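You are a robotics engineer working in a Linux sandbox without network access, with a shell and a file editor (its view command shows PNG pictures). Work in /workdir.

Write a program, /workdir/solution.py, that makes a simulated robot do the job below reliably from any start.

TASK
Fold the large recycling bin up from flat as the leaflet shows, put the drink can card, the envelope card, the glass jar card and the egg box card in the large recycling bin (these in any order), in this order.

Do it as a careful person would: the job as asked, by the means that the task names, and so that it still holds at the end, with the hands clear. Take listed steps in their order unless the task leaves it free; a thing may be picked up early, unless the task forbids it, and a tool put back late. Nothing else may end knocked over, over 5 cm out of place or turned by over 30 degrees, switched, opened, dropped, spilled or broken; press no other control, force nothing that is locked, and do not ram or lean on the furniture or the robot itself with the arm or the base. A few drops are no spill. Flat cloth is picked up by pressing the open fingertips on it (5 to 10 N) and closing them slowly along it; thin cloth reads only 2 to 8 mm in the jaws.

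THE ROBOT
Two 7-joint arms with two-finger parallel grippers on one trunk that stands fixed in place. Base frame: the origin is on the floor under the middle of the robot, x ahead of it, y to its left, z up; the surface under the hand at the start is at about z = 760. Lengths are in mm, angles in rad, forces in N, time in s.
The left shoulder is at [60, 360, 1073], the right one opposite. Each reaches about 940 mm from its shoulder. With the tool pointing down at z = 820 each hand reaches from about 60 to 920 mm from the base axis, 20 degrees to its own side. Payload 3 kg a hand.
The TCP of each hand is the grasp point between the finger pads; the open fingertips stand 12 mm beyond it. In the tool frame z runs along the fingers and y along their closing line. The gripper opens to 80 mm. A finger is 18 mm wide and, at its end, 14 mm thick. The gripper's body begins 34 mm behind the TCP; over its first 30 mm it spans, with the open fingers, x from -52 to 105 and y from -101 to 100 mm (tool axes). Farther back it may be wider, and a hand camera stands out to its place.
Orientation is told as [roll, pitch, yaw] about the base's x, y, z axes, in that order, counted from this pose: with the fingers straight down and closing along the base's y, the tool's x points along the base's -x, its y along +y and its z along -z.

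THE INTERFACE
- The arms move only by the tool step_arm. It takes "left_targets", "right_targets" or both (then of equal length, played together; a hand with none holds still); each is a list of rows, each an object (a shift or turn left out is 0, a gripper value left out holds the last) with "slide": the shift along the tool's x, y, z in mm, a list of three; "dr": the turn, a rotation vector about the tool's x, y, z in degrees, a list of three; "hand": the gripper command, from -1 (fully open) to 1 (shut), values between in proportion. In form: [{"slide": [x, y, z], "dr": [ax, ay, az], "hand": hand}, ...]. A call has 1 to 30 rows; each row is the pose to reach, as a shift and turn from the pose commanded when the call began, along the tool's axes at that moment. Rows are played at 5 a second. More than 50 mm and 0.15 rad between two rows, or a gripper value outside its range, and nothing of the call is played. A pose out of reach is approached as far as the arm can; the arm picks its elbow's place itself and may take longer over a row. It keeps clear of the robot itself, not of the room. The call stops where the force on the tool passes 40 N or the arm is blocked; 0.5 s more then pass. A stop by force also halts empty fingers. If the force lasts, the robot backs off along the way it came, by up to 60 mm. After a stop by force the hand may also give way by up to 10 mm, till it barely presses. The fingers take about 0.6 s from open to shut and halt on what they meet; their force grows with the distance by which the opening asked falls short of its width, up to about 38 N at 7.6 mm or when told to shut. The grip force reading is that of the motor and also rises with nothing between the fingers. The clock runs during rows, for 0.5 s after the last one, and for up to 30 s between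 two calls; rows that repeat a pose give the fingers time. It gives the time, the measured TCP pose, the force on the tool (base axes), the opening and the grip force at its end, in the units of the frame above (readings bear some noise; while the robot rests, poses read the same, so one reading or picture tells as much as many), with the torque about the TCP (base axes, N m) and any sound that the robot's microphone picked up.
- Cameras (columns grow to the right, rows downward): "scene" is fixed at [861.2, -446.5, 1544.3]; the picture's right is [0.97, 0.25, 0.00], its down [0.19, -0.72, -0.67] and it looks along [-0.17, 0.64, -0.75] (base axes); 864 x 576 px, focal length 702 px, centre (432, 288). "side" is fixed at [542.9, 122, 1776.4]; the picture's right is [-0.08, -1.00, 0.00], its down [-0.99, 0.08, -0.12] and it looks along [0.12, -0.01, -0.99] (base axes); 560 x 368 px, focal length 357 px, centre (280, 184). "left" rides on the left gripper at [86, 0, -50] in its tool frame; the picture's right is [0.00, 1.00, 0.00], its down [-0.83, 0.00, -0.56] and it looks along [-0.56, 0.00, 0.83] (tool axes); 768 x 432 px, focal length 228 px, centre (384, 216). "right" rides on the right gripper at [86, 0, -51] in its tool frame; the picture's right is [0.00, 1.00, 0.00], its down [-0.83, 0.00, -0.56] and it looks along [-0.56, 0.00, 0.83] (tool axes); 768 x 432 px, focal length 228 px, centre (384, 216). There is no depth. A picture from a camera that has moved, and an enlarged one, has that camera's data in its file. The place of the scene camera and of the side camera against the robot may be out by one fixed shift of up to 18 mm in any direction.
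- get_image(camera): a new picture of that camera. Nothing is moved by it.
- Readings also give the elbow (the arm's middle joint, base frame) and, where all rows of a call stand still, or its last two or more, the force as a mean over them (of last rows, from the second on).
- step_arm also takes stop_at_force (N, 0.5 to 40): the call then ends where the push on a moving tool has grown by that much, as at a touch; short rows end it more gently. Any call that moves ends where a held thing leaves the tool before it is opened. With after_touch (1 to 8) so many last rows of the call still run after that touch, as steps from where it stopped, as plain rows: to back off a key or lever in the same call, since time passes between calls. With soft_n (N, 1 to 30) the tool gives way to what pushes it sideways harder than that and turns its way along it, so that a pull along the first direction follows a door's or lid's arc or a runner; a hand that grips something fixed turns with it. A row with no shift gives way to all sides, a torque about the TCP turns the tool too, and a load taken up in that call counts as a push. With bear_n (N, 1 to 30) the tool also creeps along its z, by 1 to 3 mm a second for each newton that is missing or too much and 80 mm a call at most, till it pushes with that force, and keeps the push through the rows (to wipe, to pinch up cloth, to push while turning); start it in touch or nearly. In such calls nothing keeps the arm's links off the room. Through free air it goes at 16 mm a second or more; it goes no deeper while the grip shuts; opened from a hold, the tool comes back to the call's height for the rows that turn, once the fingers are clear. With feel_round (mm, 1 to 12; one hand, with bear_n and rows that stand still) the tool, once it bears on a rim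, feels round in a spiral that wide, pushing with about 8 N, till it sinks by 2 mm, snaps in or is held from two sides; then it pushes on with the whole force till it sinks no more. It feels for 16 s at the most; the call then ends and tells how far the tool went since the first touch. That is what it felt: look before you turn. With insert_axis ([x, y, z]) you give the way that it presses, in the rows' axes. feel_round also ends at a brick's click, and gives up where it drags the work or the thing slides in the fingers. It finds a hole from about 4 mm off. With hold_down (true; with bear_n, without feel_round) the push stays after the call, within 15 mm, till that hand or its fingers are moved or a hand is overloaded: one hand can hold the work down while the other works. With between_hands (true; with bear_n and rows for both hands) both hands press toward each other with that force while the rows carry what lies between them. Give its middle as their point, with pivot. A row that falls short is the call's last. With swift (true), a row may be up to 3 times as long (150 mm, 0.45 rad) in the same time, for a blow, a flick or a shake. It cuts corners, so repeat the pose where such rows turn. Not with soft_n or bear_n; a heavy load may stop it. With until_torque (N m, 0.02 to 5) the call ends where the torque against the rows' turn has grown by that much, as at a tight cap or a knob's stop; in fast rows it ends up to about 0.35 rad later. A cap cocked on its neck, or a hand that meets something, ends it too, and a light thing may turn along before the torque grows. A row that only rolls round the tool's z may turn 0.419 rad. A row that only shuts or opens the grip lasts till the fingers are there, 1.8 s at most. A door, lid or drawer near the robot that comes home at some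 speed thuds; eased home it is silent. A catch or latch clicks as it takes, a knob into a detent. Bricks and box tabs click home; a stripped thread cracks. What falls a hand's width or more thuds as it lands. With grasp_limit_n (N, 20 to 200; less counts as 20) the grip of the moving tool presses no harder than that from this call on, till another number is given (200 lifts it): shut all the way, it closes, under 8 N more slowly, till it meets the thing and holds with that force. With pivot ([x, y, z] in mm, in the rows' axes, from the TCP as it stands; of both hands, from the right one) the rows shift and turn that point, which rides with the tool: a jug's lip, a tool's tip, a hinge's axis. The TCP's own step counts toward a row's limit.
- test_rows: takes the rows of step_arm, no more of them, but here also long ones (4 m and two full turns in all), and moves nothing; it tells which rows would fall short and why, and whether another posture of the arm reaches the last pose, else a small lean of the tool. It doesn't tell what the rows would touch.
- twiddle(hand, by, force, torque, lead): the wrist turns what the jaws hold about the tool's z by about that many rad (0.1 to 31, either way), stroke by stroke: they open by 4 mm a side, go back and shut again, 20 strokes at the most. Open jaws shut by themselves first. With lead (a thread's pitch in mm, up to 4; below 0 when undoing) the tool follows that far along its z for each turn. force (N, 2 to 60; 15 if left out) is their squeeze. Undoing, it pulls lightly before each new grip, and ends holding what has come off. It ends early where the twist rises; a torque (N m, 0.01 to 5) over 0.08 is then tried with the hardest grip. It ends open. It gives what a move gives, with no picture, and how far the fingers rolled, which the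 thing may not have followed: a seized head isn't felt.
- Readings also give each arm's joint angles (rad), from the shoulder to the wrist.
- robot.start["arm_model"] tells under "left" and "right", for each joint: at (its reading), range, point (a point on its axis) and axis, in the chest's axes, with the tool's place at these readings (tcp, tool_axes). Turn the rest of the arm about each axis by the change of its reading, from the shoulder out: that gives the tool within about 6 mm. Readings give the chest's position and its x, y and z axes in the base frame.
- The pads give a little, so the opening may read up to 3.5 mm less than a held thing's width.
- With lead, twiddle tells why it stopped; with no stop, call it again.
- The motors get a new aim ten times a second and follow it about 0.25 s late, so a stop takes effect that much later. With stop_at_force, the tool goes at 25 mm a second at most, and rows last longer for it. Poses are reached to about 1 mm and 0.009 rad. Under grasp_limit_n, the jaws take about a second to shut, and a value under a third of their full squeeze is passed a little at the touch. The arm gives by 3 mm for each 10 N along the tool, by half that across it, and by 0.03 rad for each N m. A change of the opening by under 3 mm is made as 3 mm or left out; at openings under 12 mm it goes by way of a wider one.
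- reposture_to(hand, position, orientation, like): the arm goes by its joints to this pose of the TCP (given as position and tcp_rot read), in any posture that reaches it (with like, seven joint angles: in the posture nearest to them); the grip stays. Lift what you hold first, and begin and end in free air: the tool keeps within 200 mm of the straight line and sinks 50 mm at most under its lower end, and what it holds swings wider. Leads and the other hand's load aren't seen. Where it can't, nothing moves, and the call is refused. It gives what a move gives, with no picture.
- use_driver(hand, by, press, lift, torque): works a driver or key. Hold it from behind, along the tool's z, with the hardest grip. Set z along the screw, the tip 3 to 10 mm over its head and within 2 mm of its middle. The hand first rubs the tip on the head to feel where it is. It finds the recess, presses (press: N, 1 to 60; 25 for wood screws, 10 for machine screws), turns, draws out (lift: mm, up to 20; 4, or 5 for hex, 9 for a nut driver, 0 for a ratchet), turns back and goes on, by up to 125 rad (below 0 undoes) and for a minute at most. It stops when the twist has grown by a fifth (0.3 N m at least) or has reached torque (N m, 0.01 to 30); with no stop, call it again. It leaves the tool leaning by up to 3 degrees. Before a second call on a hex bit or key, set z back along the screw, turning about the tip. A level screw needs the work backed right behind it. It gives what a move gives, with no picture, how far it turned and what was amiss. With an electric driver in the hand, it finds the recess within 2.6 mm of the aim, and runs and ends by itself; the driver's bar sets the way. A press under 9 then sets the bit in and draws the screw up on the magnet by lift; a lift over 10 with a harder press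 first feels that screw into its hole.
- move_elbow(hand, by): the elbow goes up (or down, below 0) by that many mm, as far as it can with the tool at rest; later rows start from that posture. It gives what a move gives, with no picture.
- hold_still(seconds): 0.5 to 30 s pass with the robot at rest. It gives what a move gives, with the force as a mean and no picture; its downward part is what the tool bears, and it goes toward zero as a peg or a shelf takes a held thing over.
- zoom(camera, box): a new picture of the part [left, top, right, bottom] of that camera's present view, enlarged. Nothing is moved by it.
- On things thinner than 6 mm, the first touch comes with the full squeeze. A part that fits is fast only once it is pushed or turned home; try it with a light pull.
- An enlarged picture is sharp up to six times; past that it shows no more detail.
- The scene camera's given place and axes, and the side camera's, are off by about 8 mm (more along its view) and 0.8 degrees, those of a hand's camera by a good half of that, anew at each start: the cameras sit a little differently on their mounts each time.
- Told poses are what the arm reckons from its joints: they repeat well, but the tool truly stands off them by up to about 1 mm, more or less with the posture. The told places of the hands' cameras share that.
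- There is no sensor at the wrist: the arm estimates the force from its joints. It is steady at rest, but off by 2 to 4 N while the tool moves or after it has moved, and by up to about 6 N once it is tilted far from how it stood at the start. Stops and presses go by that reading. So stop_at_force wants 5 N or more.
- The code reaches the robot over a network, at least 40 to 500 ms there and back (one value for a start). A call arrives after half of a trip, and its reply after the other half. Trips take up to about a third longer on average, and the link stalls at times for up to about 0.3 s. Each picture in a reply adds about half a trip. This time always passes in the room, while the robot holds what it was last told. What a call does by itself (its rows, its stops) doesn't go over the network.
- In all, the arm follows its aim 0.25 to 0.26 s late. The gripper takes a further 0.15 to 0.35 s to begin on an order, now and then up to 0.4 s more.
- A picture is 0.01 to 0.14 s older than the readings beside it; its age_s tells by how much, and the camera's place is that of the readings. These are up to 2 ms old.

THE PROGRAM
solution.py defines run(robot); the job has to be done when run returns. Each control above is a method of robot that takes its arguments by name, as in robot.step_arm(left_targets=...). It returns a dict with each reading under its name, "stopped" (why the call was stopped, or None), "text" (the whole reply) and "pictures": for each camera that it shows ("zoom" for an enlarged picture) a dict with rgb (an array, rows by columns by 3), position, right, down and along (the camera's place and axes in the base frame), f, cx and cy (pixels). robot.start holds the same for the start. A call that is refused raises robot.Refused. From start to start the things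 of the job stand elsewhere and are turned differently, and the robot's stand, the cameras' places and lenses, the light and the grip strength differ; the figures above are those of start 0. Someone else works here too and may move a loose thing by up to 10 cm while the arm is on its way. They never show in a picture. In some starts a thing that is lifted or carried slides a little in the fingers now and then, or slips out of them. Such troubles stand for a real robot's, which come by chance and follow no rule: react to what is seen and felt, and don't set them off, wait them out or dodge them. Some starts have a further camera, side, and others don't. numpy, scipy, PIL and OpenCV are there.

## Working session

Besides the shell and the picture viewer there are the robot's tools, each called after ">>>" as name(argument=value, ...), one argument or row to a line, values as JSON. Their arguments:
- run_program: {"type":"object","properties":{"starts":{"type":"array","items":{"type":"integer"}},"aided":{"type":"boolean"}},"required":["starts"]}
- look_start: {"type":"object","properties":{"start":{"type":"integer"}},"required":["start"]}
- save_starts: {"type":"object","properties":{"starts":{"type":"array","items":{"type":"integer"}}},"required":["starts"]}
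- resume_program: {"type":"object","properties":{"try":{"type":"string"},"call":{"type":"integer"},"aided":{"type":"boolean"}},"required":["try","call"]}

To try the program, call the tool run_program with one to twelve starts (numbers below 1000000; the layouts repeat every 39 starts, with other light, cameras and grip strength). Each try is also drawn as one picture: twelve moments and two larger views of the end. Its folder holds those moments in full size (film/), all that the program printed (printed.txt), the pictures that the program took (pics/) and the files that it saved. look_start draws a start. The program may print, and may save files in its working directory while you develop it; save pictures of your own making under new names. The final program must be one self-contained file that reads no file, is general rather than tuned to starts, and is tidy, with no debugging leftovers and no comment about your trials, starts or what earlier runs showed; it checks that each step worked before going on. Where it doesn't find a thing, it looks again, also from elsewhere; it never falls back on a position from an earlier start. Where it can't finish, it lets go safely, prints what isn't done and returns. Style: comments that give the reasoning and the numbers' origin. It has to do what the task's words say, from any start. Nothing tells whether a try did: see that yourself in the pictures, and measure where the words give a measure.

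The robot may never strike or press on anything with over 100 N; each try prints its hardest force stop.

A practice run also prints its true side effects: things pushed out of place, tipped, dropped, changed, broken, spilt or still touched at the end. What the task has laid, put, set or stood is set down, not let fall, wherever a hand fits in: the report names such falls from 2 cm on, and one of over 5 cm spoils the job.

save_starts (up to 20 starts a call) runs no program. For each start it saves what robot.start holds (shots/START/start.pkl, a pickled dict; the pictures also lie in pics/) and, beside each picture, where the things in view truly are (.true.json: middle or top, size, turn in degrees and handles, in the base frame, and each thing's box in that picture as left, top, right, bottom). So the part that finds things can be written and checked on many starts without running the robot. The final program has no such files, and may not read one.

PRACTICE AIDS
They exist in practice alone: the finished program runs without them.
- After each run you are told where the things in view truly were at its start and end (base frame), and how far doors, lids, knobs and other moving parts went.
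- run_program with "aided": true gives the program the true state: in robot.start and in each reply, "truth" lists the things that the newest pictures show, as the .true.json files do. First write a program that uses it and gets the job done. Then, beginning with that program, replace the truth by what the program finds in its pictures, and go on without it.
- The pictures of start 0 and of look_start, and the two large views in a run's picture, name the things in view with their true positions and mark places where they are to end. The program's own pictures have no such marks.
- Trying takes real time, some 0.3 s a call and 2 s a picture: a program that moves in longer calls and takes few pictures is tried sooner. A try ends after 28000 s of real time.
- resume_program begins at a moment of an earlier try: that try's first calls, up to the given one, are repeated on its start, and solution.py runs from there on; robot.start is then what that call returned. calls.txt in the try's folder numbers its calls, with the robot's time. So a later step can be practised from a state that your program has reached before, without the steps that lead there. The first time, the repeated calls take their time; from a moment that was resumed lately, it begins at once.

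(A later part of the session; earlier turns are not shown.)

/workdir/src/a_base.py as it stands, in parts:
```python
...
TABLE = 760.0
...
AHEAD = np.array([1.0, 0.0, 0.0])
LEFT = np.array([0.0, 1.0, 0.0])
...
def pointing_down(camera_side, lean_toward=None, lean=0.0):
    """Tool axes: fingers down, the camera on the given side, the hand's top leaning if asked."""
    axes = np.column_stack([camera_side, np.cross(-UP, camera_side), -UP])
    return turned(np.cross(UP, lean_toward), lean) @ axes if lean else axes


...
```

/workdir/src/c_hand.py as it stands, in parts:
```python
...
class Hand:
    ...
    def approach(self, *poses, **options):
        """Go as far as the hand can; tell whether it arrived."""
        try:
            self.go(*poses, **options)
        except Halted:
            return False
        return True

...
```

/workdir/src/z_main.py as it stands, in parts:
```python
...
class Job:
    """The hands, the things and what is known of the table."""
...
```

View /workdir/dev/sheet_084.png

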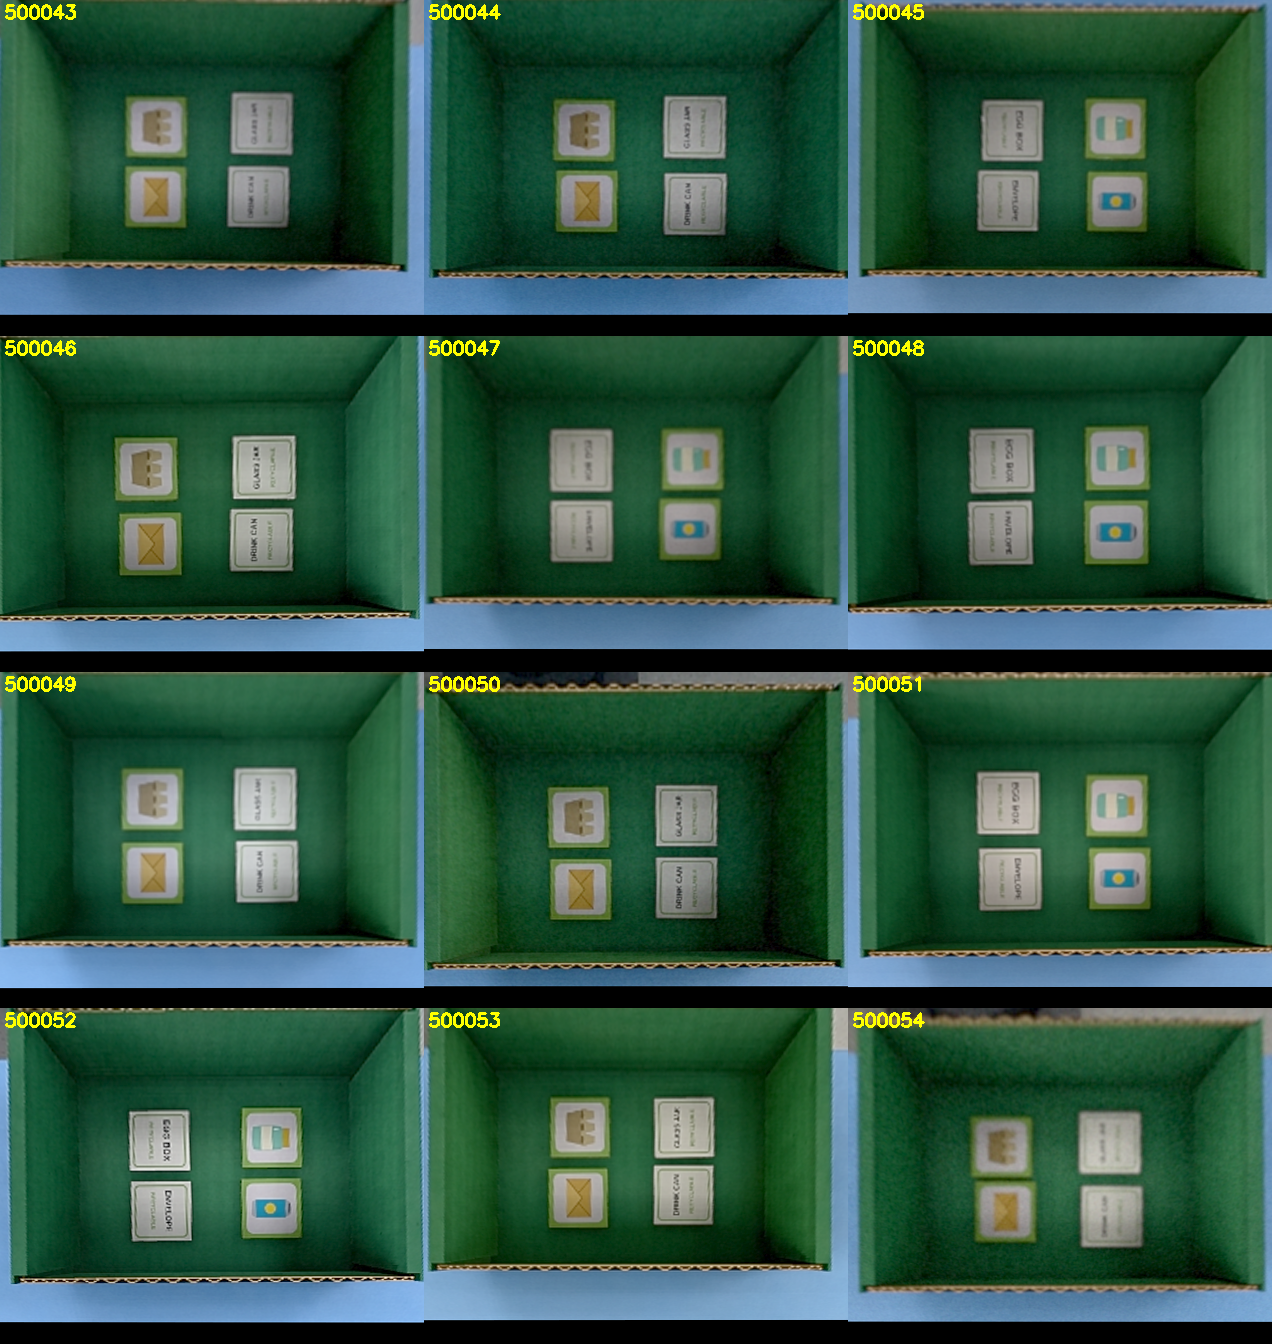

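>>> run_program(
  starts=[500055,500056,500057],
)

```text
start 500055: the program ran to its end; ended at 441 s after 226 calls; force stops 0; side effects: none; picture: runs/085_start500055/film.png
truly, at the start (base frame, mm): large recycling bin middle [594.0, 258.0, 761.0], turned -92.0 degrees; drink can card middle [570.0, -227.0, 786.0], turned 99.0 degrees; large recycling bin top [598.0, 258.0, 762.0], turned -92.0 degrees; envelope card middle [556.0, -136.0, 786.0], turned 99.0 degrees; glass jar card middle [511.0, -212.0, 786.0], turned 99.0 degrees; egg box card middle [497.0, -121.0, 786.0], turned 99.0 degrees; tea bag card middle [563.0, -181.0, 786.0], turned 99.0 degrees; glue tube card middle [504.0, -167.0, 786.0], turned 99.0 degrees; sweet wrapper card middle [549.0, -90.0, 786.0], turned 99.0 degrees; card holder middle [532.0, -163.0, 769.0], turned 99.0 degrees; large recycling bin front wall middle [514.0, 261.0, 761.0], turned to -0.0 degrees (shut 90.0, open 0.0); large recycling bin right front ear middle [513.0, 165.0, 761.0], turned to -0.0 degrees (shut 90.0, open 0.0); large recycling bin left front ear middle [519.0, 357.0, 761.0], turned to -0.0 degrees (shut 90.0, open 0.0); large recycling bin right outer wall middle [590.0, 154.0, 761.0], turned to 0.0 degrees (shut 90.0, open 0.0); large recycling bin left outer wall middle [597.0, 363.0, 761.0], turned to 0.0 degrees (shut 90.0, open 0.0); large recycling bin right wall top middle [589.0, 123.0, 761.0], turned to -0.0 degrees (shut 90.0, open 0.0)
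truly, at the end (base frame, mm): large recycling bin middle [511.0, 240.0, 761.0], turned 90.0 degrees; drink can card middle [529.0, 269.0, 763.0], turned 180.0 degrees; large recycling bin top [507.0, 240.0, 762.0], turned 90.0 degrees; envelope card middle [528.0, 213.0, 763.0], turned 179.0 degrees; glass jar card middle [493.0, 269.0, 763.0], turned 180.0 degrees; egg box card middle [493.0, 214.0, 763.0], turned 179.0 degrees; large recycling bin right wall top middle [511.0, 314.0, 818.0], turned to 91.9 degrees (shut 90.0, open 0.0); large recycling bin right back ear middle [483.0, 314.0, 788.0], turned to 89.4 degrees (shut 90.0, open 0.0); large recycling bin right outer wall middle [512.0, 316.0, 790.0], turned to 89.5 degrees (shut 90.0, open 0.0); large recycling bin right inner wall middle [511.0, 311.0, 790.0], turned to 87.4 degrees (shut 90.0, open 0.0); large recycling bin back wall middle [460.0, 240.0, 790.0], turned to 90.1 degrees (shut 90.0, open 0.0); large recycling bin front wall middle [562.0, 239.0, 790.0], turned to 90.3 degrees (shut 90.0, open 0.0); large recycling bin left wall top middle [510.0, 166.0, 818.0], turned to 91.7 degrees (shut 90.0, open 0.0); large recycling bin left back ear middle [482.0, 167.0, 788.0], turned to 89.4 degrees (shut 90.0, open 0.0)
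truly, parts that move: large recycling bin front wall turns from 90 (shut) to 0 (open) degrees: -0 at the start, -0 to 153.6 on the way, 90.3 at the end; large recycling bin right front ear turns from 90 (shut) to 0 (open) degrees: -0 at the start, -27.5 to 172.1 on the way, 89.4 at the end; large recycling bin left front ear turns from 90 (shut) to 0 (open) degrees: -0 at the start, -27.5 to 172.1 on the way, 89.4 at the end; large recycling bin right outer wall turns from 90 (shut) to 0 (open) degrees: 0 at the start, -0.1 to 90.4 on the way, 89.5 at the end; large recycling bin left outer wall turns from 90 (shut) to 0 (open) degrees: 0 at the start, 0 to 90.4 on the way, 89.5 at the end; large recycling bin right wall top turns from 90 (shut) to 0 (open) degrees: -0 at the start, -1 to 103.3 on the way, 91.9 at the end; large recycling bin left wall top turns from 90 (shut) to 0 (open) degrees: -0 at the start, -0 to 103.5 on the way, 91.7 at the end; large recycling bin left inner wall turns from 90 (shut) to 0 (open) degrees: -0 at the start, -0 to 97.4 on the way, 87.5 at the end

start 500056: the program ran to its end; ended at 543 s after 278 calls; force stops 1, the hardest at 40 N; side effects: none; picture: runs/085_start500056/film.png
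truly, at the start (base frame, mm): large recycling bin middle [573.0, 141.0, 763.0], turned 163.0 degrees; drink can card middle [434.0, -155.0, 786.0], turned -5.0 degrees; large recycling bin top [572.0, 137.0, 764.0], turned 163.0 degrees; envelope card middle [525.0, -162.0, 786.0], turned -5.0 degrees; glass jar card middle [461.0, -101.0, 786.0], turned -5.0 degrees; egg box card middle [553.0, -108.0, 786.0], turned -5.0 degrees; sweet wrapper card middle [571.0, -166.0, 786.0], turned -5.0 degrees; tea bag card middle [479.0, -158.0, 786.0], turned -5.0 degrees; glue tube card middle [507.0, -104.0, 786.0], turned -5.0 degrees; card holder middle [505.0, -132.0, 769.0], turned -5.0 degrees; large recycling bin front wall middle [597.0, 217.0, 762.0], turned to 0.0 degrees (shut 90.0, open 0.0); large recycling bin right front ear middle [505.0, 244.0, 761.0], turned to 0.2 degrees (shut 90.0, open 0.0); large recycling bin right outer wall middle [473.0, 172.0, 762.0], turned to 0.2 degrees (shut 90.0, open 0.0); large recycling bin left front ear middle [687.0, 187.0, 763.0], turned to -0.0 degrees (shut 90.0, open 0.0); large recycling bin right wall top middle [444.0, 182.0, 761.0], turned to 0.1 degrees (shut 90.0, open 0.0); large recycling bin right inner wall middle [415.0, 191.0, 761.0], turned to 0.1 degrees (shut 90.0, open 0.0)
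truly, at the end (base frame, mm): 
truly, parts that move: large recycling bin front wall turns from 90 (shut) to 0 (open) degrees: 0 at the start, 0 to 153.8 on the way, 90.1 at the end; large recycling bin right front ear turns from 90 (shut) to 0 (open) degrees: 0.2 at the start, -28 to 172.1 on the way, 89.4 at the end; large recycling bin right outer wall turns from 90 (shut) to 0 (open) degrees: 0.2 at the start, -0.2 to 90.4 on the way, 89.5 at the end; large recycling bin left front ear turns from 90 (shut) to 0 (open) degrees: -0 at the start, -28 to 172.1 on the way, 89.4 at the end; large recycling bin right wall top turns from 90 (shut) to 0 (open) degrees: 0.1 at the start, -0.1 to 103.9 on the way, 91.5 at the end; large recycling bin right inner wall turns from 90 (shut) to 0 (open) degrees: 0.1 at the start, -0.1 to 97.1 on the way, 87.8 at the end; large recycling bin right back ear turns from 90 (shut) to 0 (open) degrees: -0 at the start, -30.6 to 172.1 on the way, 89.4 at the end; large recycling bin back wall turns from 90 (shut) to 0 (open) degrees: -0 at the start, -0 to 154.4 on the way, 90 at the end

start 500057: the program ran to its end; ended at 516 s after 264 calls; force stops 0; side effects: none; picture: runs/085_start500057/film.png
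truly, at the start (base frame, mm): large recycling bin middle [584.0, 306.0, 762.0], turned -175.0 degrees; drink can card middle [568.0, -230.0, 786.0], turned 55.0 degrees; large recycling bin top [584.0, 302.0, 763.0], turned -175.0 degrees; envelope card middle [621.0, -155.0, 786.0], turned 55.0 degrees; glass jar card middle [536.0, -179.0, 786.0], turned 55.0 degrees; egg box card middle [589.0, -104.0, 786.0], turned 55.0 degrees; tea bag card middle [595.0, -193.0, 786.0], turned 55.0 degrees; glue tube card middle [563.0, -141.0, 786.0], turned 55.0 degrees; large recycling bin right wall top middle [449.0, 295.0, 761.0], turned to 0.2 degrees (shut 90.0, open 0.0); large recycling bin right outer wall middle [480.0, 298.0, 761.0], turned to 0.4 degrees (shut 90.0, open 0.0); large recycling bin right inner wall middle [419.0, 293.0, 761.0], turned to 0.2 degrees (shut 90.0, open 0.0); card holder middle [585.0, -158.0, 769.0], turned 55.0 degrees; large recycling bin right back ear middle [495.0, 221.0, 761.0], turned to 0.2 degrees (shut 90.0, open 0.0); large recycling bin right front ear middle [482.0, 376.0, 761.0], turned to 0.5 degrees (shut 90.0, open 0.0); sweet wrapper card middle [648.0, -118.0, 786.0], turned 55.0 degrees; large recycling bin back wall middle [590.0, 227.0, 762.0], turned to -0.0 degrees (shut 90.0, open 0.0)
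truly, at the end (base frame, mm): 
truly, parts that move: large recycling bin right wall top turns from 90 (shut) to 0 (open) degrees: 0.2 at the start, -0.9 to 103.4 on the way, 92.2 at the end; large recycling bin right outer wall turns from 90 (shut) to 0 (open) degrees: 0.4 at the start, -0.4 to 90.4 on the way, 89.5 at the end; large recycling bin right inner wall turns from 90 (shut) to 0 (open) degrees: 0.2 at the start, -0.1 to 96.9 on the way, 87 at the end; large recycling bin right back ear turns from 90 (shut) to 0 (open) degrees: 0.2 at the start, -27.6 to 172.1 on the way, 89.4 at the end; large recycling bin right front ear turns from 90 (shut) to 0 (open) degrees: 0.5 at the start, -29.5 to 172.1 on the way, 89.4 at the end; large recycling bin back wall turns from 90 (shut) to 0 (open) degrees: -0 at the start, -0 to 153.7 on the way, 89.8 at the end; large recycling bin front wall turns from 90 (shut) to 0 (open) degrees: 0 at the start, 0 to 154.2 on the way, 90.3 at the end; large recycling bin left back ear turns from 90 (shut) to 0 (open) degrees: -0 at the start, -27.6 to 172.1 on the way, 89.4 at the end
```

```bash
cd /workdir; python3 dev/sheet.py 085 >/dev/null; wc -c runs/085_*/printed.txt | tail -1; grep -vn "step_arm$\|get_image$" runs/085_start500056/calls.txt | head -20; ls runs/085_start500056/film; ls dev
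```

```text
0 total
88:88 185.3 s hold_still
95:95 210.6 s hold_still
212:212 436.3 s zoom
00_0s.png
01_26s.png
02_51s.png
03_75s.png
04_104s.png
05_133s.png
06_188s.png
07_237s.png
08_298s.png
09_368s.png
10_459s.png
11_543s.png
before_tidy.py
dbg.py
e1.py
e10.py
e11.py
e12.py
e13.py
e14.py
e15.py
e16.py
e17.py
e18.py
e19.py
e2.py
e20.py
e21.py
e22.py
e23.py
e24.py
e25.py
e26.py
e27.py
e28.py
e29.py
e3.py
e30.py
e31.py
e32.py
e33.py
e34.py
e35.py
e36.py
e37.py
e38.py
e39.py
e4.py
e40.py
e41.py
e42.py
e43.py
e44.py
e45.py
e5.py
e6.py
e7.py
e8.py
e9.py
geom.py
hook.py
last.sh
lasts.sh
lay.json
lay.py
lc.sh
leaf.png
left0.png
left1.png
left2.png
lg.sh
lg2.sh
lib.py
lime.py
mk.sh
ov.py
pic.py
pr.sh
right0.png
right1.png
right2.png
sab1.py
sab2.py
sab3.py
scene0.png
scene1.png
scene2.png
sheet.py
sheet_082.png
sheet_083.png
sheet_084.png
sheet_085.png
side0.png
side1.png
side2.png
src_049
src_066
src_074
summ.py
t.png
t1.py
t2.py
t3.py
t4.py
top0.png
top1.png
topdown.py
v.py
zs.py
```

View /workdir/dev/sheet_085.png

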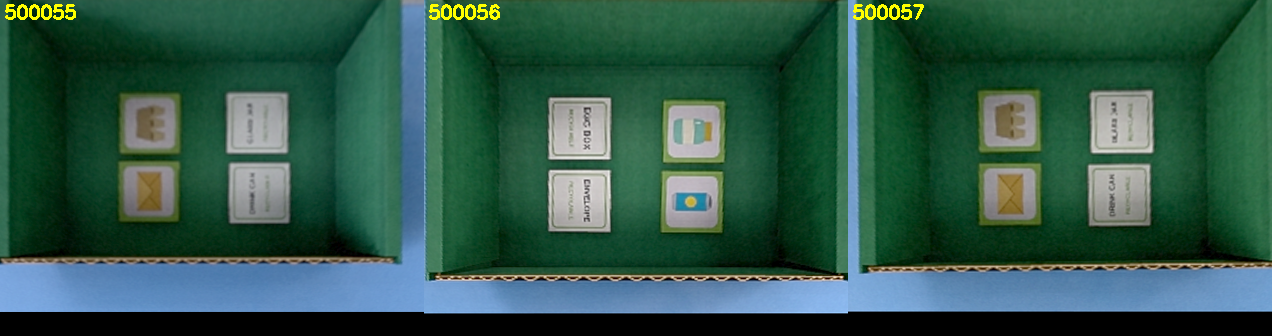

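View /workdir/runs/085_start500056/film.png

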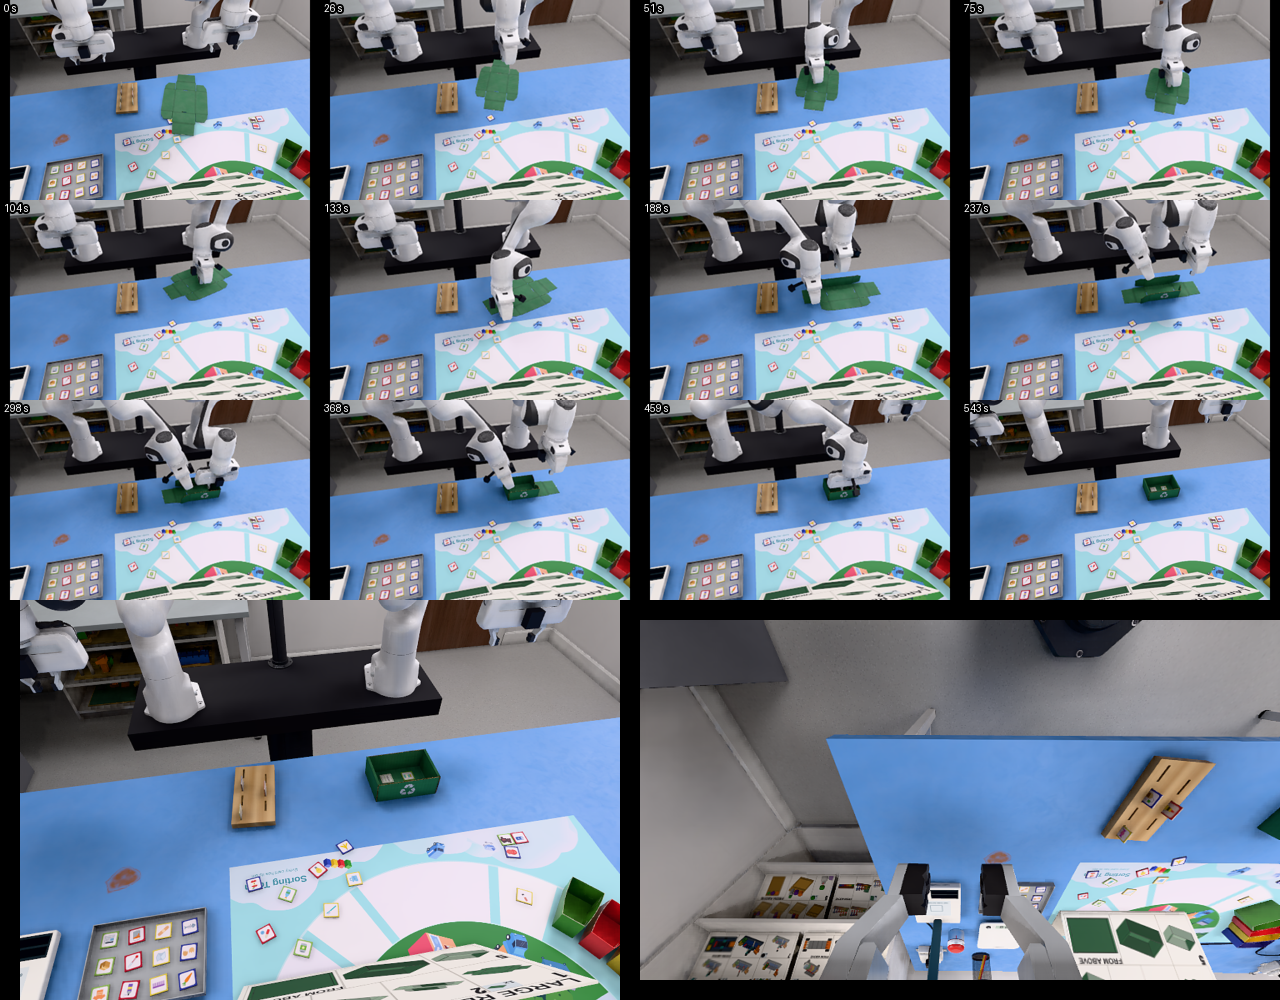

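```bash
cd /workdir; f(){ awk '{d=$2-p; p=$2; printf "%s:%s%.1f ", $1, ($4=="step_arm"?"":substr($4,1,1)), d} END{print ""}' $1; }; f runs/085_start500056/calls.txt; echo; f runs/085_start500057/calls.txt; echo; cat dev/mk.sh; cat dev/hook.py | head -60
```

```text
1:1.5 2:g0.2 3:2.1 4:g0.2 5:3.1 6:g0.2 7:3.8 8:g0.2 9:3.0 10:g0.3 11:3.8 12:2.3 13:2.3 14:1.1 15:1.8 16:g0.2 17:3.5 18:g0.2 19:1.8 20:2.1 21:2.2 22:2.3 23:0.9 24:0.9 25:2.7 26:1.7 27:4.1 28:2.6 29:4.3 30:1.1 31:1.6 32:g0.3 33:2.3 34:2.2 35:2.9 36:1.1 37:1.6 38:g0.2 39:2.2 40:2.2 41:2.3 42:1.2 43:2.4 44:g0.2 45:2.7 46:2.4 47:6.7 48:1.3 49:1.3 50:1.7 51:g0.2 52:3.7 53:2.3 54:3.0 55:2.3 56:2.4 57:2.7 58:g0.3 59:3.7 60:2.1 61:5.9 62:1.9 63:1.7 64:g0.2 65:3.1 66:2.5 67:3.5 68:1.1 69:1.5 70:g0.3 71:3.6 72:g0.2 73:2.7 74:g0.2 75:3.0 76:g0.3 77:2.9 78:g0.3 79:3.2 80:3.9 81:2.0 82:1.9 83:1.5 84:g0.2 85:2.8 86:1.7 87:6.5 88:h8.7 89:2.5 90:2.3 91:g0.1 92:3.5 93:1.7 94:6.5 95:h8.7 96:2.3 97:1.6 98:g0.2 99:1.9 100:1.3 101:6.7 102:1.5 103:3.3 104:1.3 105:1.3 106:3.1 107:g0.4 108:2.0 109:1.7 110:1.5 111:0.9 112:g0.2 113:2.5 114:4.7 115:1.5 116:2.8 117:1.6 118:g0.3 119:2.2 120:4.7 121:1.5 122:2.8 123:1.6 124:g0.2 125:2.1 126:4.5 127:1.8 128:1.4 129:g0.2 130:1.7 131:1.5 132:1.0 133:g0.2 134:4.2 135:2.5 136:4.6 137:1.9 138:2.2 139:1.5 140:2.4 141:1.7 142:1.3 143:2.2 144:2.1 145:1.3 146:1.4 147:g0.2 148:2.1 149:1.3 150:1.5 151:1.5 152:1.9 153:1.5 154:6.3 155:1.8 156:1.3 157:3.6 158:g0.2 159:2.5 160:1.5 161:1.6 162:0.9 163:g0.2 164:2.3 165:4.7 166:1.6 167:2.9 168:1.6 169:g0.2 170:2.5 171:4.8 172:1.5 173:2.8 174:1.8 175:g0.2 176:1.8 177:4.5 178:1.9 179:1.5 180:g0.2 181:1.8 182:1.5 183:0.9 184:g0.2 185:4.3 186:2.5 187:4.6 188:1.9 189:1.7 190:1.5 191:0.9 192:2.6 193:1.3 194:2.1 195:2.2 196:1.5 197:1.5 198:g0.3 199:1.8 200:1.3 201:1.6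 202:3.7 203:2.5 204:3.3 205:g0.2 206:3.0 207:g0.2 208:3.1 209:g0.2 210:2.9 211:g0.2 212:z0.4 213:3.4 214:g0.2 215:2.2 216:1.7 217:1.6 218:1.1 219:1.1 220:2.7 221:g0.3 222:1.6 223:1.1 224:3.6 225:2.1 226:1.1 227:1.4 228:g0.3 229:3.0 230:g0.3 231:1.9 232:1.7 233:1.6 234:1.1 235:1.1 236:2.9 237:g0.2 238:1.7 239:1.1 240:3.6 241:2.1 242:1.1 243:1.5 244:g0.3 245:3.1 246:g0.3 247:2.0 248:1.9 249:1.5 250:1.1 251:1.1 252:2.6 253:g0.2 254:1.5 255:1.1 256:3.6 257:2.1 258:1.1 259:1.1 260:g0.3 261:3.1 262:g0.2 263:1.5 264:1.7 265:1.6 266:1.1 267:1.1 268:2.6 269:g0.2 270:1.5 271:1.1 272:3.4 273:2.1 274:1.1 275:1.1 276:g0.2 277:6.3 278:1.1 

1:1.2 2:g0.2 3:1.6 4:g0.2 5:1.6 6:g0.2 7:2.9 8:g0.2 9:3.0 10:g0.1 11:3.6 12:2.4 13:2.2 14:1.1 15:1.6 16:g0.2 17:3.6 18:g0.2 19:4.0 20:2.4 21:5.0 22:1.1 23:1.5 24:g0.1 25:2.9 26:2.5 27:6.6 28:1.1 29:1.2 30:1.9 31:g0.2 32:2.5 33:2.3 34:4.5 35:1.8 36:1.5 37:g0.1 38:3.0 39:2.6 40:2.0 41:1.2 42:1.5 43:g0.1 44:2.7 45:2.8 46:5.7 47:1.1 48:1.6 49:g0.1 50:2.6 51:2.4 52:3.2 53:1.1 54:1.5 55:g0.1 56:3.5 57:g0.1 58:3.0 59:g0.2 60:2.9 61:g0.2 62:2.9 63:3.7 64:1.9 65:1.9 66:2.0 67:g0.2 68:2.5 69:1.6 70:6.7 71:h8.6 72:2.6 73:2.2 74:g0.1 75:3.4 76:1.9 77:6.6 78:h8.7 79:2.4 80:1.5 81:g0.1 82:1.9 83:1.4 84:6.7 85:1.4 86:3.4 87:1.2 88:1.3 89:2.9 90:g0.1 91:2.0 92:1.7 93:1.5 94:0.9 95:g0.1 96:2.5 97:4.7 98:1.4 99:2.7 100:1.6 101:g0.1 102:2.2 103:4.7 104:1.4 105:2.7 106:1.6 107:g0.1 108:1.8 109:4.5 110:1.9 111:1.2 112:g0.2 113:1.7 114:1.5 115:0.8 116:g0.2 117:4.2 118:2.5 119:4.5 120:1.9 121:1.7 122:2.6 123:0.6 124:2.9 125:1.3 126:2.1 127:2.1 128:1.4 129:1.6 130:g0.2 131:1.8 132:1.4 133:1.4 134:1.5 135:2.1 136:1.4 137:6.3 138:1.7 139:1.2 140:3.3 141:g0.2 142:2.9 143:1.5 144:1.5 145:0.8 146:g0.2 147:2.2 148:4.6 149:1.5 150:2.8 151:1.7 152:g0.1 153:2.5 154:4.7 155:1.5 156:2.8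 157:1.6 158:g0.2 159:1.8 160:4.5 161:1.8 162:1.7 163:g0.2 164:1.7 165:1.5 166:0.8 167:g0.2 168:4.2 169:2.5 170:4.5 171:1.9 172:2.1 173:1.7 174:0.6 175:2.4 176:1.3 177:2.1 178:2.2 179:1.3 180:1.4 181:g0.2 182:1.8 183:1.2 184:1.5 185:3.6 186:2.5 187:3.0 188:g0.2 189:3.0 190:g0.1 191:3.1 192:g0.1 193:6.3 194:g0.1 195:z0.3 196:5.8 197:g0.2 198:z0.2 199:3.4 200:g0.2 201:1.6 202:1.8 203:1.5 204:1.1 205:1.1 206:4.1 207:g0.1 208:1.7 209:1.1 210:3.3 211:2.1 212:1.0 213:1.4 214:g0.2 215:4.4 216:g0.2 217:1.9 218:1.8 219:1.5 220:1.1 221:1.2 222:4.0 223:g0.2 224:1.7 225:1.1 226:3.3 227:2.1 228:1.0 229:1.4 230:g0.2 231:4.4 232:g0.2 233:1.5 234:1.9 235:1.4 236:1.1 237:1.1 238:4.0 239:g0.2 240:1.3 241:1.1 242:3.6 243:2.1 244:1.1 245:1.2 246:g0.2 247:4.4 248:g0.1 249:1.9 250:1.7 251:1.5 252:1.0 253:1.1 254:4.1 255:g0.1 256:1.5 257:1.2 258:3.5 259:2.0 260:1.1 261:1.1 262:g0.1 263:6.3 264:1.1 

#!/bin/bash
# no argument: the final build; "hook": whole job with a log; else: an experiment's file
cd /workdir
if [ -z "$1" ]; then cat src/[a-z]_*.py | sed -E 's/; (job\.log|say)\(.*\)$//' > solution.py
elif [ "$1" = hook ]; then shift; cat src/[a-z]_*.py dev/dbg.py dev/hook.py "$@" > solution.py
else cat src/[a-y]_*.py dev/dbg.py "$@" > solution.py; fi; python -m py_compile solution.py
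# ---- dev only
_run=run; _Job=Job; AG=[0]; LOG=open('log.txt','w')
_f0=Thing.fit
def _fit(*a,**k):
    AG[0]=_f0(*a,**k); return AG[0]
Thing.fit=_fit
def cards(): return ' '.join('%s%s'%(k[:5],[round(x) for x in v['centre']]+[v.get('tilt')]) for k,v in TRUTH.items() if k.split()[0] in('drink','envelope','glass','egg','tea','sweet','glue') and k.endswith('card'))
class Job(_Job):
    def log(s,tag,k=1):
        r=SPY[0].last
        print(tag,'t=%.0f'%r['clock'],*['%s %s F=%s w=%.1f g=%.0f'%(h[0],np.array(r[h+'_position']),np.array(r[h+'_force']),r[h+'_width'],r[h+'_gripper_force']) for h in('left','right')],file=LOG)
        if k==1: print('     ',seen(s.bin),'agree %.2f'%AG[0],'\n     ',true_bin(),file=LOG)
        if k==2: print('     ',s.bin.place,'%.2f'%AG[0],TRUTH.get('large recycling bin',{}).get('centre'),cards(),file=LOG)
        LOG.flush()
SPY=[]
def run(robot):
    SPY.append(Spy(robot)); _run(SPY[0])
```

```bash
cd /workdir; cp solution.py dev/final_bd80711c.py; cat > solution.py <<'EOF'
def run(robot):
    print(robot.start["text"])
    robot.get_image(camera="scene")
    robot.get_image(camera="left")
EOF
```

```text
(no output)
```

>>> resume_program(
  try="085_start500056",
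  call=54,
)

```text
start 500056: the program ran to its end; ended at 105 s after 2 calls; force stops 1, the hardest at 40 N; side effects: big bin is still touched; picture: runs/086_start500056/film.png
truly, at the start (base frame, mm): large recycling bin middle [573.0, 141.0, 763.0], turned 163.0 degrees; drink can card middle [434.0, -155.0, 786.0], turned -5.0 degrees; large recycling bin top [572.0, 137.0, 764.0], turned 163.0 degrees; envelope card middle [525.0, -162.0, 786.0], turned -5.0 degrees; glass jar card middle [461.0, -101.0, 786.0], turned -5.0 degrees; egg box card middle [553.0, -108.0, 786.0], turned -5.0 degrees; sweet wrapper card middle [571.0, -166.0, 786.0], turned -5.0 degrees; tea bag card middle [479.0, -158.0, 786.0], turned -5.0 degrees; glue tube card middle [507.0, -104.0, 786.0], turned -5.0 degrees; card holder middle [505.0, -132.0, 769.0], turned -5.0 degrees; large recycling bin front wall middle [597.0, 217.0, 762.0], turned to 0.0 degrees (shut 90.0, open 0.0); large recycling bin right front ear middle [505.0, 244.0, 761.0], turned to 0.2 degrees (shut 90.0, open 0.0); large recycling bin right outer wall middle [473.0, 172.0, 762.0], turned to 0.2 degrees (shut 90.0, open 0.0); large recycling bin left front ear middle [687.0, 187.0, 763.0], turned to -0.0 degrees (shut 90.0, open 0.0); large recycling bin right wall top middle [444.0, 182.0, 761.0], turned to 0.1 degrees (shut 90.0, open 0.0); large recycling bin right inner wall middle [415.0, 191.0, 761.0], turned to 0.1 degrees (shut 90.0, open 0.0)
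truly, at the end (base frame, mm): large recycling bin middle [450.0, 249.0, 761.0], turned 108.0 degrees; drink can card middle [434.0, -155.0, 786.0], turned -5.0 degrees; large recycling bin top [446.0, 248.0, 762.0], turned 108.0 degrees; envelope card middle [525.0, -162.0, 786.0], turned -5.0 degrees; glass jar card middle [461.0, -101.0, 786.0], turned -5.0 degrees; egg box card middle [553.0, -108.0, 786.0], turned -5.0 degrees; large recycling bin front wall middle [526.0, 274.0, 761.0], turned to 0.1 degrees (shut 90.0, open 0.0); large recycling bin back wall middle [374.0, 225.0, 761.0], turned to 0.4 degrees (shut 90.0, open 0.0); large recycling bin left outer wall middle [482.0, 150.0, 761.0], turned to 0.1 degrees (shut 90.0, open 0.0); large recycling bin right outer wall middle [418.0, 349.0, 761.0], turned to 0.0 degrees (shut 90.0, open 0.0); large recycling bin left front ear middle [553.0, 182.0, 761.0], turned to 0.5 degrees (shut 90.0, open 0.0); large recycling bin right front ear middle [495.0, 364.0, 761.0], turned to 0.5 degrees (shut 90.0, open 0.0); large recycling bin left back ear middle [405.0, 134.0, 761.0], turned to 0.7 degrees (shut 90.0, open 0.0); large recycling bin right back ear middle [346.0, 317.0, 761.0], turned to 0.1 degrees (shut 90.0, open 0.0); large recycling bin left wall top middle [491.0, 121.0, 761.0], turned to 0.0 degrees (shut 90.0, open 0.0); large recycling bin right wall top middle [408.0, 378.0, 761.0], turned to -0.0 degrees (shut 90.0, open 0.0)
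truly, parts that move: large recycling bin front wall turns from 90 (shut) to 0 (open) degrees: 0 at the start, 0 to 0.2 on the way, 0.1 at the end; large recycling bin right front ear turns from 90 (shut) to 0 (open) degrees: 0.2 at the start, 0.2 to 0.6 on the way, 0.5 at the end; large recycling bin right outer wall turns from 90 (shut) to 0 (open) degrees: 0.2 at the start, -0.2 to 0.4 on the way, 0 at the end; large recycling bin left front ear turns from 90 (shut) to 0 (open) degrees: -0 at the start, -0 to 0.6 on the way, 0.5 at the end; large recycling bin right wall top turns from 90 (shut) to 0 (open) degrees: 0.1 at the start, -0.1 to 0.1 on the way, -0 at the end; large recycling bin right inner wall turns from 90 (shut) to 0 (open) degrees: 0.1 at the start, -0.1 to 0.1 on the way, -0.1 at the end; large recycling bin right back ear turns from 90 (shut) to 0 (open) degrees: -0 at the start, -0 to 0.1 on the way, 0.1 at the end; large recycling bin back wall turns from 90 (shut) to 0 (open) degrees: -0 at the start, -0 to 0.5 on the way, 0.4 at the end
clock: 104.5
left_position: [464.7, 253.9, 777.3]
left_tcp_rot: [0.26, 0.007, -1.573]
left_force: [2.6, 2.2, 2.9]
left_torque: [-0.17, 0.27, -0.07]
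left_width: 0.0
left_gripper_force: 0.0
left_joint angles: [-0.501, 0.447, 0.543, 2.529, -1.754, 0.225, 0.122]
left_elbow: [256.0, 418.8, 1328.0]
right_position: [480.0, -299.8, 1039.8]
right_tcp_rot: [0.0, -0.004, 0.003]
right_force: [-0.2, -0.5, 0.9]
right_torque: [-0.08, 0.15, 0.04]
right_width: 0.0
right_gripper_force: 29.9
right_joint angles: [0.106, -0.337, 0.035, 2.517, 0.014, 0.958, 0.127]
right_elbow: [33.0, -360.0, 1398.0]
left joints allow a turn about the tool's z of: [3.84, -1.92]
chest position: [-0.3, -0.0, 1073.0]
chest axes: [[1.0, 0.0, 0.0001], [0.0, 1.0, 0.0001], [-0.0001, -0.0001, 1.0]]
stops so far: 1, the hardest at 40 N
stopped in row 12 (left hand): the force on the tool passed its limit at 40 N (the readings are from after the stop); the commanded pose is now the measured one
```

```bash
cd /workdir; cp dev/final_bd80711c.py solution.py; md5sum solution.py runs/085_start500057/solution.py; ls runs/086_start500056/pics; python3 -c "
from PIL import Image; import glob
p=sorted(glob.glob('runs/086_start500056/pics/*.png'))[-2:]
a=[Image.open(x).convert('RGB') for x in p]
im=Image.new('RGB',(sum(i.width for i in a),max(i.height for i in a)))
x=0
for i in a: im.paste(i,(x,0)); x+=i.width
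im.save('dev/stop56.png')"
```

```text
bd80711cc0b98ab472a38b83272de4be  solution.py
bd80711cc0b98ab472a38b83272de4be  runs/085_start500057/solution.py
072_scene.json
072_scene.png
073_left.json
073_left.png
```

View /workdir/dev/stop56.png

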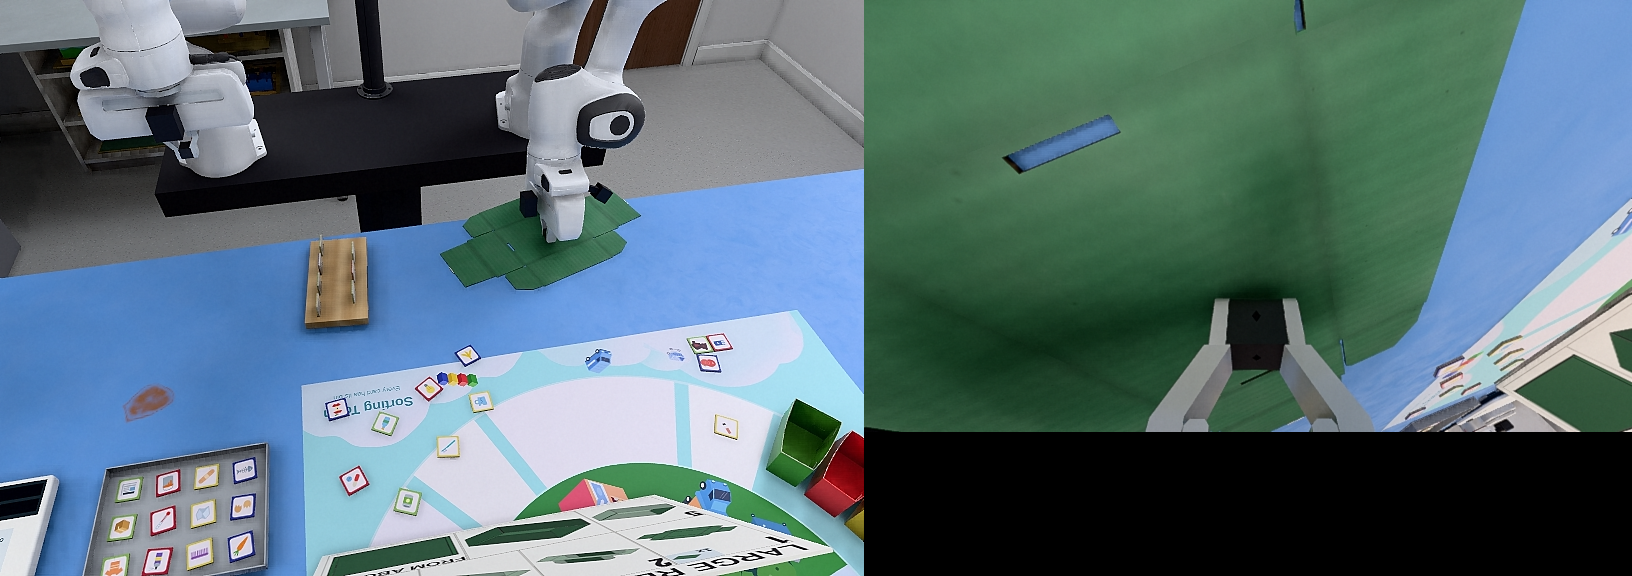

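>>> run_program(
  starts=[500095,500088],
)

```text
start 500095: the program ran to its end; ended at 570 s after 275 calls; force stops 1, the hardest at 40 N; side effects: none; picture: runs/087_start500095/film.png
truly, at the start (base frame, mm): large recycling bin middle [573.0, 141.0, 763.0], turned 163.0 degrees; drink can card middle [434.0, -154.0, 786.0], turned -5.0 degrees; large recycling bin top [572.0, 137.0, 764.0], turned 163.0 degrees; envelope card middle [525.0, -162.0, 786.0], turned -5.0 degrees; glass jar card middle [461.0, -101.0, 786.0], turned -5.0 degrees; egg box card middle [553.0, -108.0, 786.0], turned -5.0 degrees; tea bag card middle [480.0, -158.0, 786.0], turned -5.0 degrees; sweet wrapper card middle [571.0, -166.0, 786.0], turned -5.0 degrees; glue tube card middle [507.0, -104.0, 786.0], turned -5.0 degrees; card holder middle [505.0, -132.0, 769.0], turned -5.0 degrees; large recycling bin right outer wall middle [473.0, 172.0, 762.0], turned to 0.2 degrees (shut 90.0, open 0.0); large recycling bin right wall top middle [444.0, 182.0, 761.0], turned to 0.1 degrees (shut 90.0, open 0.0); large recycling bin right back ear middle [458.0, 95.0, 762.0], turned to -0.0 degrees (shut 90.0, open 0.0); large recycling bin right front ear middle [505.0, 244.0, 761.0], turned to 0.2 degrees (shut 90.0, open 0.0); large recycling bin back wall middle [549.0, 65.0, 763.0], turned to -0.0 degrees (shut 90.0, open 0.0); large recycling bin right inner wall middle [415.0, 191.0, 761.0], turned to 0.1 degrees (shut 90.0, open 0.0)
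truly, at the end (base frame, mm): large recycling bin middle [522.0, 235.0, 761.0], turned -90.0 degrees; drink can card middle [540.0, 263.0, 763.0], turned -1.0 degrees; large recycling bin top [526.0, 235.0, 762.0], turned -90.0 degrees; envelope card middle [539.0, 208.0, 763.0], turned -1.0 degrees; glass jar card middle [504.0, 260.0, 763.0], turned 0.0 degrees; egg box card middle [502.0, 209.0, 763.0], turned -1.0 degrees; large recycling bin left wall top middle [522.0, 309.0, 818.0], turned to 92.2 degrees (shut 90.0, open 0.0); large recycling bin left front ear middle [493.0, 309.0, 788.0], turned to 89.4 degrees (shut 90.0, open 0.0); large recycling bin left outer wall middle [522.0, 311.0, 790.0], turned to 89.5 degrees (shut 90.0, open 0.0); large recycling bin left inner wall middle [522.0, 306.0, 790.0], turned to 87.0 degrees (shut 90.0, open 0.0); large recycling bin left back ear middle [551.0, 309.0, 788.0], turned to 89.4 degrees (shut 90.0, open 0.0); large recycling bin front wall middle [471.0, 236.0, 790.0], turned to 90.1 degrees (shut 90.0, open 0.0); large recycling bin back wall middle [573.0, 235.0, 790.0], turned to 90.1 degrees (shut 90.0, open 0.0); large recycling bin right wall top middle [521.0, 161.0, 818.0], turned to 91.7 degrees (shut 90.0, open 0.0)
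truly, parts that move: large recycling bin right outer wall turns from 90 (shut) to 0 (open) degrees: 0.2 at the start, 0 to 90.4 on the way, 89.5 at the end; large recycling bin right wall top turns from 90 (shut) to 0 (open) degrees: 0.1 at the start, -0.2 to 103.7 on the way, 91.7 at the end; large recycling bin right back ear turns from 90 (shut) to 0 (open) degrees: -0 at the start, -28.7 to 172 on the way, 89.4 at the end; large recycling bin right front ear turns from 90 (shut) to 0 (open) degrees: 0.2 at the start, -28.5 to 172 on the way, 89.4 at the end; large recycling bin back wall turns from 90 (shut) to 0 (open) degrees: -0 at the start, -0 to 154 on the way, 90.1 at the end; large recycling bin right inner wall turns from 90 (shut) to 0 (open) degrees: 0.1 at the start, -0.1 to 92.9 on the way, 87.6 at the end; large recycling bin front wall turns from 90 (shut) to 0 (open) degrees: 0 at the start, 0 to 153.9 on the way, 90.1 at the end; large recycling bin left back ear turns from 90 (shut) to 0 (open) degrees: 0 at the start, -28.7 to 172 on the way, 89.4 at the end

start 500088: the program ran to its end; ended at 478 s after 266 calls; force stops 0; side effects: none; picture: runs/087_start500088/film.png
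truly, at the start (base frame, mm): large recycling bin middle [681.0, 96.0, 763.0], turned -161.0 degrees; drink can card middle [716.0, -179.0, 786.0], turned 127.0 degrees; large recycling bin top [682.0, 92.0, 764.0], turned -161.0 degrees; envelope card middle [660.0, -106.0, 786.0], turned 127.0 degrees; glass jar card middle [657.0, -195.0, 786.0], turned 127.0 degrees; egg box card middle [602.0, -122.0, 786.0], turned 127.0 degrees; glue tube card middle [630.0, -158.0, 786.0], turned 127.0 degrees; tea bag card middle [688.0, -143.0, 786.0], turned 127.0 degrees; card holder middle [652.0, -141.0, 769.0], turned 127.0 degrees; sweet wrapper card middle [633.0, -69.0, 786.0], turned 127.0 degrees; large recycling bin right front ear middle [565.0, 139.0, 761.0], turned to 0.1 degrees (shut 90.0, open 0.0); large recycling bin right outer wall middle [582.0, 62.0, 762.0], turned to 0.1 degrees (shut 90.0, open 0.0); large recycling bin right wall top middle [553.0, 52.0, 761.0], turned to 0.0 degrees (shut 90.0, open 0.0); large recycling bin right inner wall middle [525.0, 42.0, 761.0], turned to -0.0 degrees (shut 90.0, open 0.0); large recycling bin right back ear middle [616.0, -9.0, 762.0], turned to -0.0 degrees (shut 90.0, open 0.0); large recycling bin front wall middle [655.0, 171.0, 762.0], turned to -0.0 degrees (shut 90.0, open 0.0)
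truly, at the end (base frame, mm): 
truly, parts that move: large recycling bin right front ear turns from 90 (shut) to 0 (open) degrees: 0.1 at the start, -31.8 to 172.1 on the way, 89.4 at the end; large recycling bin right outer wall turns from 90 (shut) to 0 (open) degrees: 0.1 at the start, -0.1 to 90.4 on the way, 89.5 at the end; large recycling bin right wall top turns from 90 (shut) to 0 (open) degrees: 0 at the start, -1 to 103.3 on the way, 91.2 at the end; large recycling bin right inner wall turns from 90 (shut) to 0 (open) degrees: -0 at the start, -0.1 to 94.4 on the way, 88.1 at the end; large recycling bin right back ear turns from 90 (shut) to 0 (open) degrees: -0 at the start, -27.5 to 172.1 on the way, 89.4 at the end; large recycling bin front wall turns from 90 (shut) to 0 (open) degrees: -0 at the start, -0 to 154.7 on the way, 89.4 at the end; large recycling bin left front ear turns from 90 (shut) to 0 (open) degrees: -0 at the start, -31.9 to 172.1 on the way, 89.4 at the end; large recycling bin back wall turns from 90 (shut) to 0 (open) degrees: -0 at the start, -0 to 153.6 on the way, 90 at the end
```

```bash
cd /workdir; f(){ awk '{d=$2-p; p=$2; if ($1>26 && $1<80) printf "%s:%s%.1f ", $1, ($4=="step_arm"?"":substr($4,1,1)), d} END{print ""}' $1; }; f runs/087_start500095/calls.txt; python3 dev/sheet.py 087 > /dev/null; cp dev/final_bd80711c.py solution.py; cat >> solution.py <<'EOF'

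def run(robot):
    job = Job(robot); h = job.left
    print([j["range"] for j in robot.start["arm_model"]["left"]["joints"]] if "arm_model" in robot.start and "joints" in robot.start["arm_model"]["left"] else "")
    for lean in (15, 8, 4):
        axes = pointing_down(LEFT, -AHEAD, lean)
        h.approach((np.array([480, 250, TABLE + 200.]), pointing_down(LEFT), 0))
        h.approach((np.array([410, 254, TABLE + 90.]), axes, 0), (np.array([410, 254, TABLE + 30.]), axes, 0))
        print("lean", lean)
        for x in range(410, 571, 20):
            ok = h.approach((np.array([x, 254, TABLE + 30.]), axes, 0), mm=8)
            r = h.readings
            print(x, ok, r["left_joint angles"], r["left_elbow"], r["left_force"])
EOF
```

```text
27:4.2 28:2.4 29:4.4 30:1.2 31:1.6 32:g0.3 33:2.6 34:2.4 35:3.6 36:2.0 37:2.4 38:g0.3 39:2.5 40:2.3 41:3.0 42:2.1 43:2.5 44:g0.3 45:3.0 46:2.7 47:6.9 48:1.4 49:1.2 50:1.6 51:g0.3 52:3.9 53:2.5 54:5.8 55:2.0 56:2.2 57:1.8 58:g0.3 59:3.3 60:2.7 61:3.6 62:1.2 63:1.9 64:g0.3 65:3.3 66:2.6 67:3.8 68:1.2 69:1.8 70:g0.3 71:4.0 72:g0.4 73:3.1 74:g0.3 75:3.2 76:g0.3 77:3.5 78:4.0 79:2.2 
```

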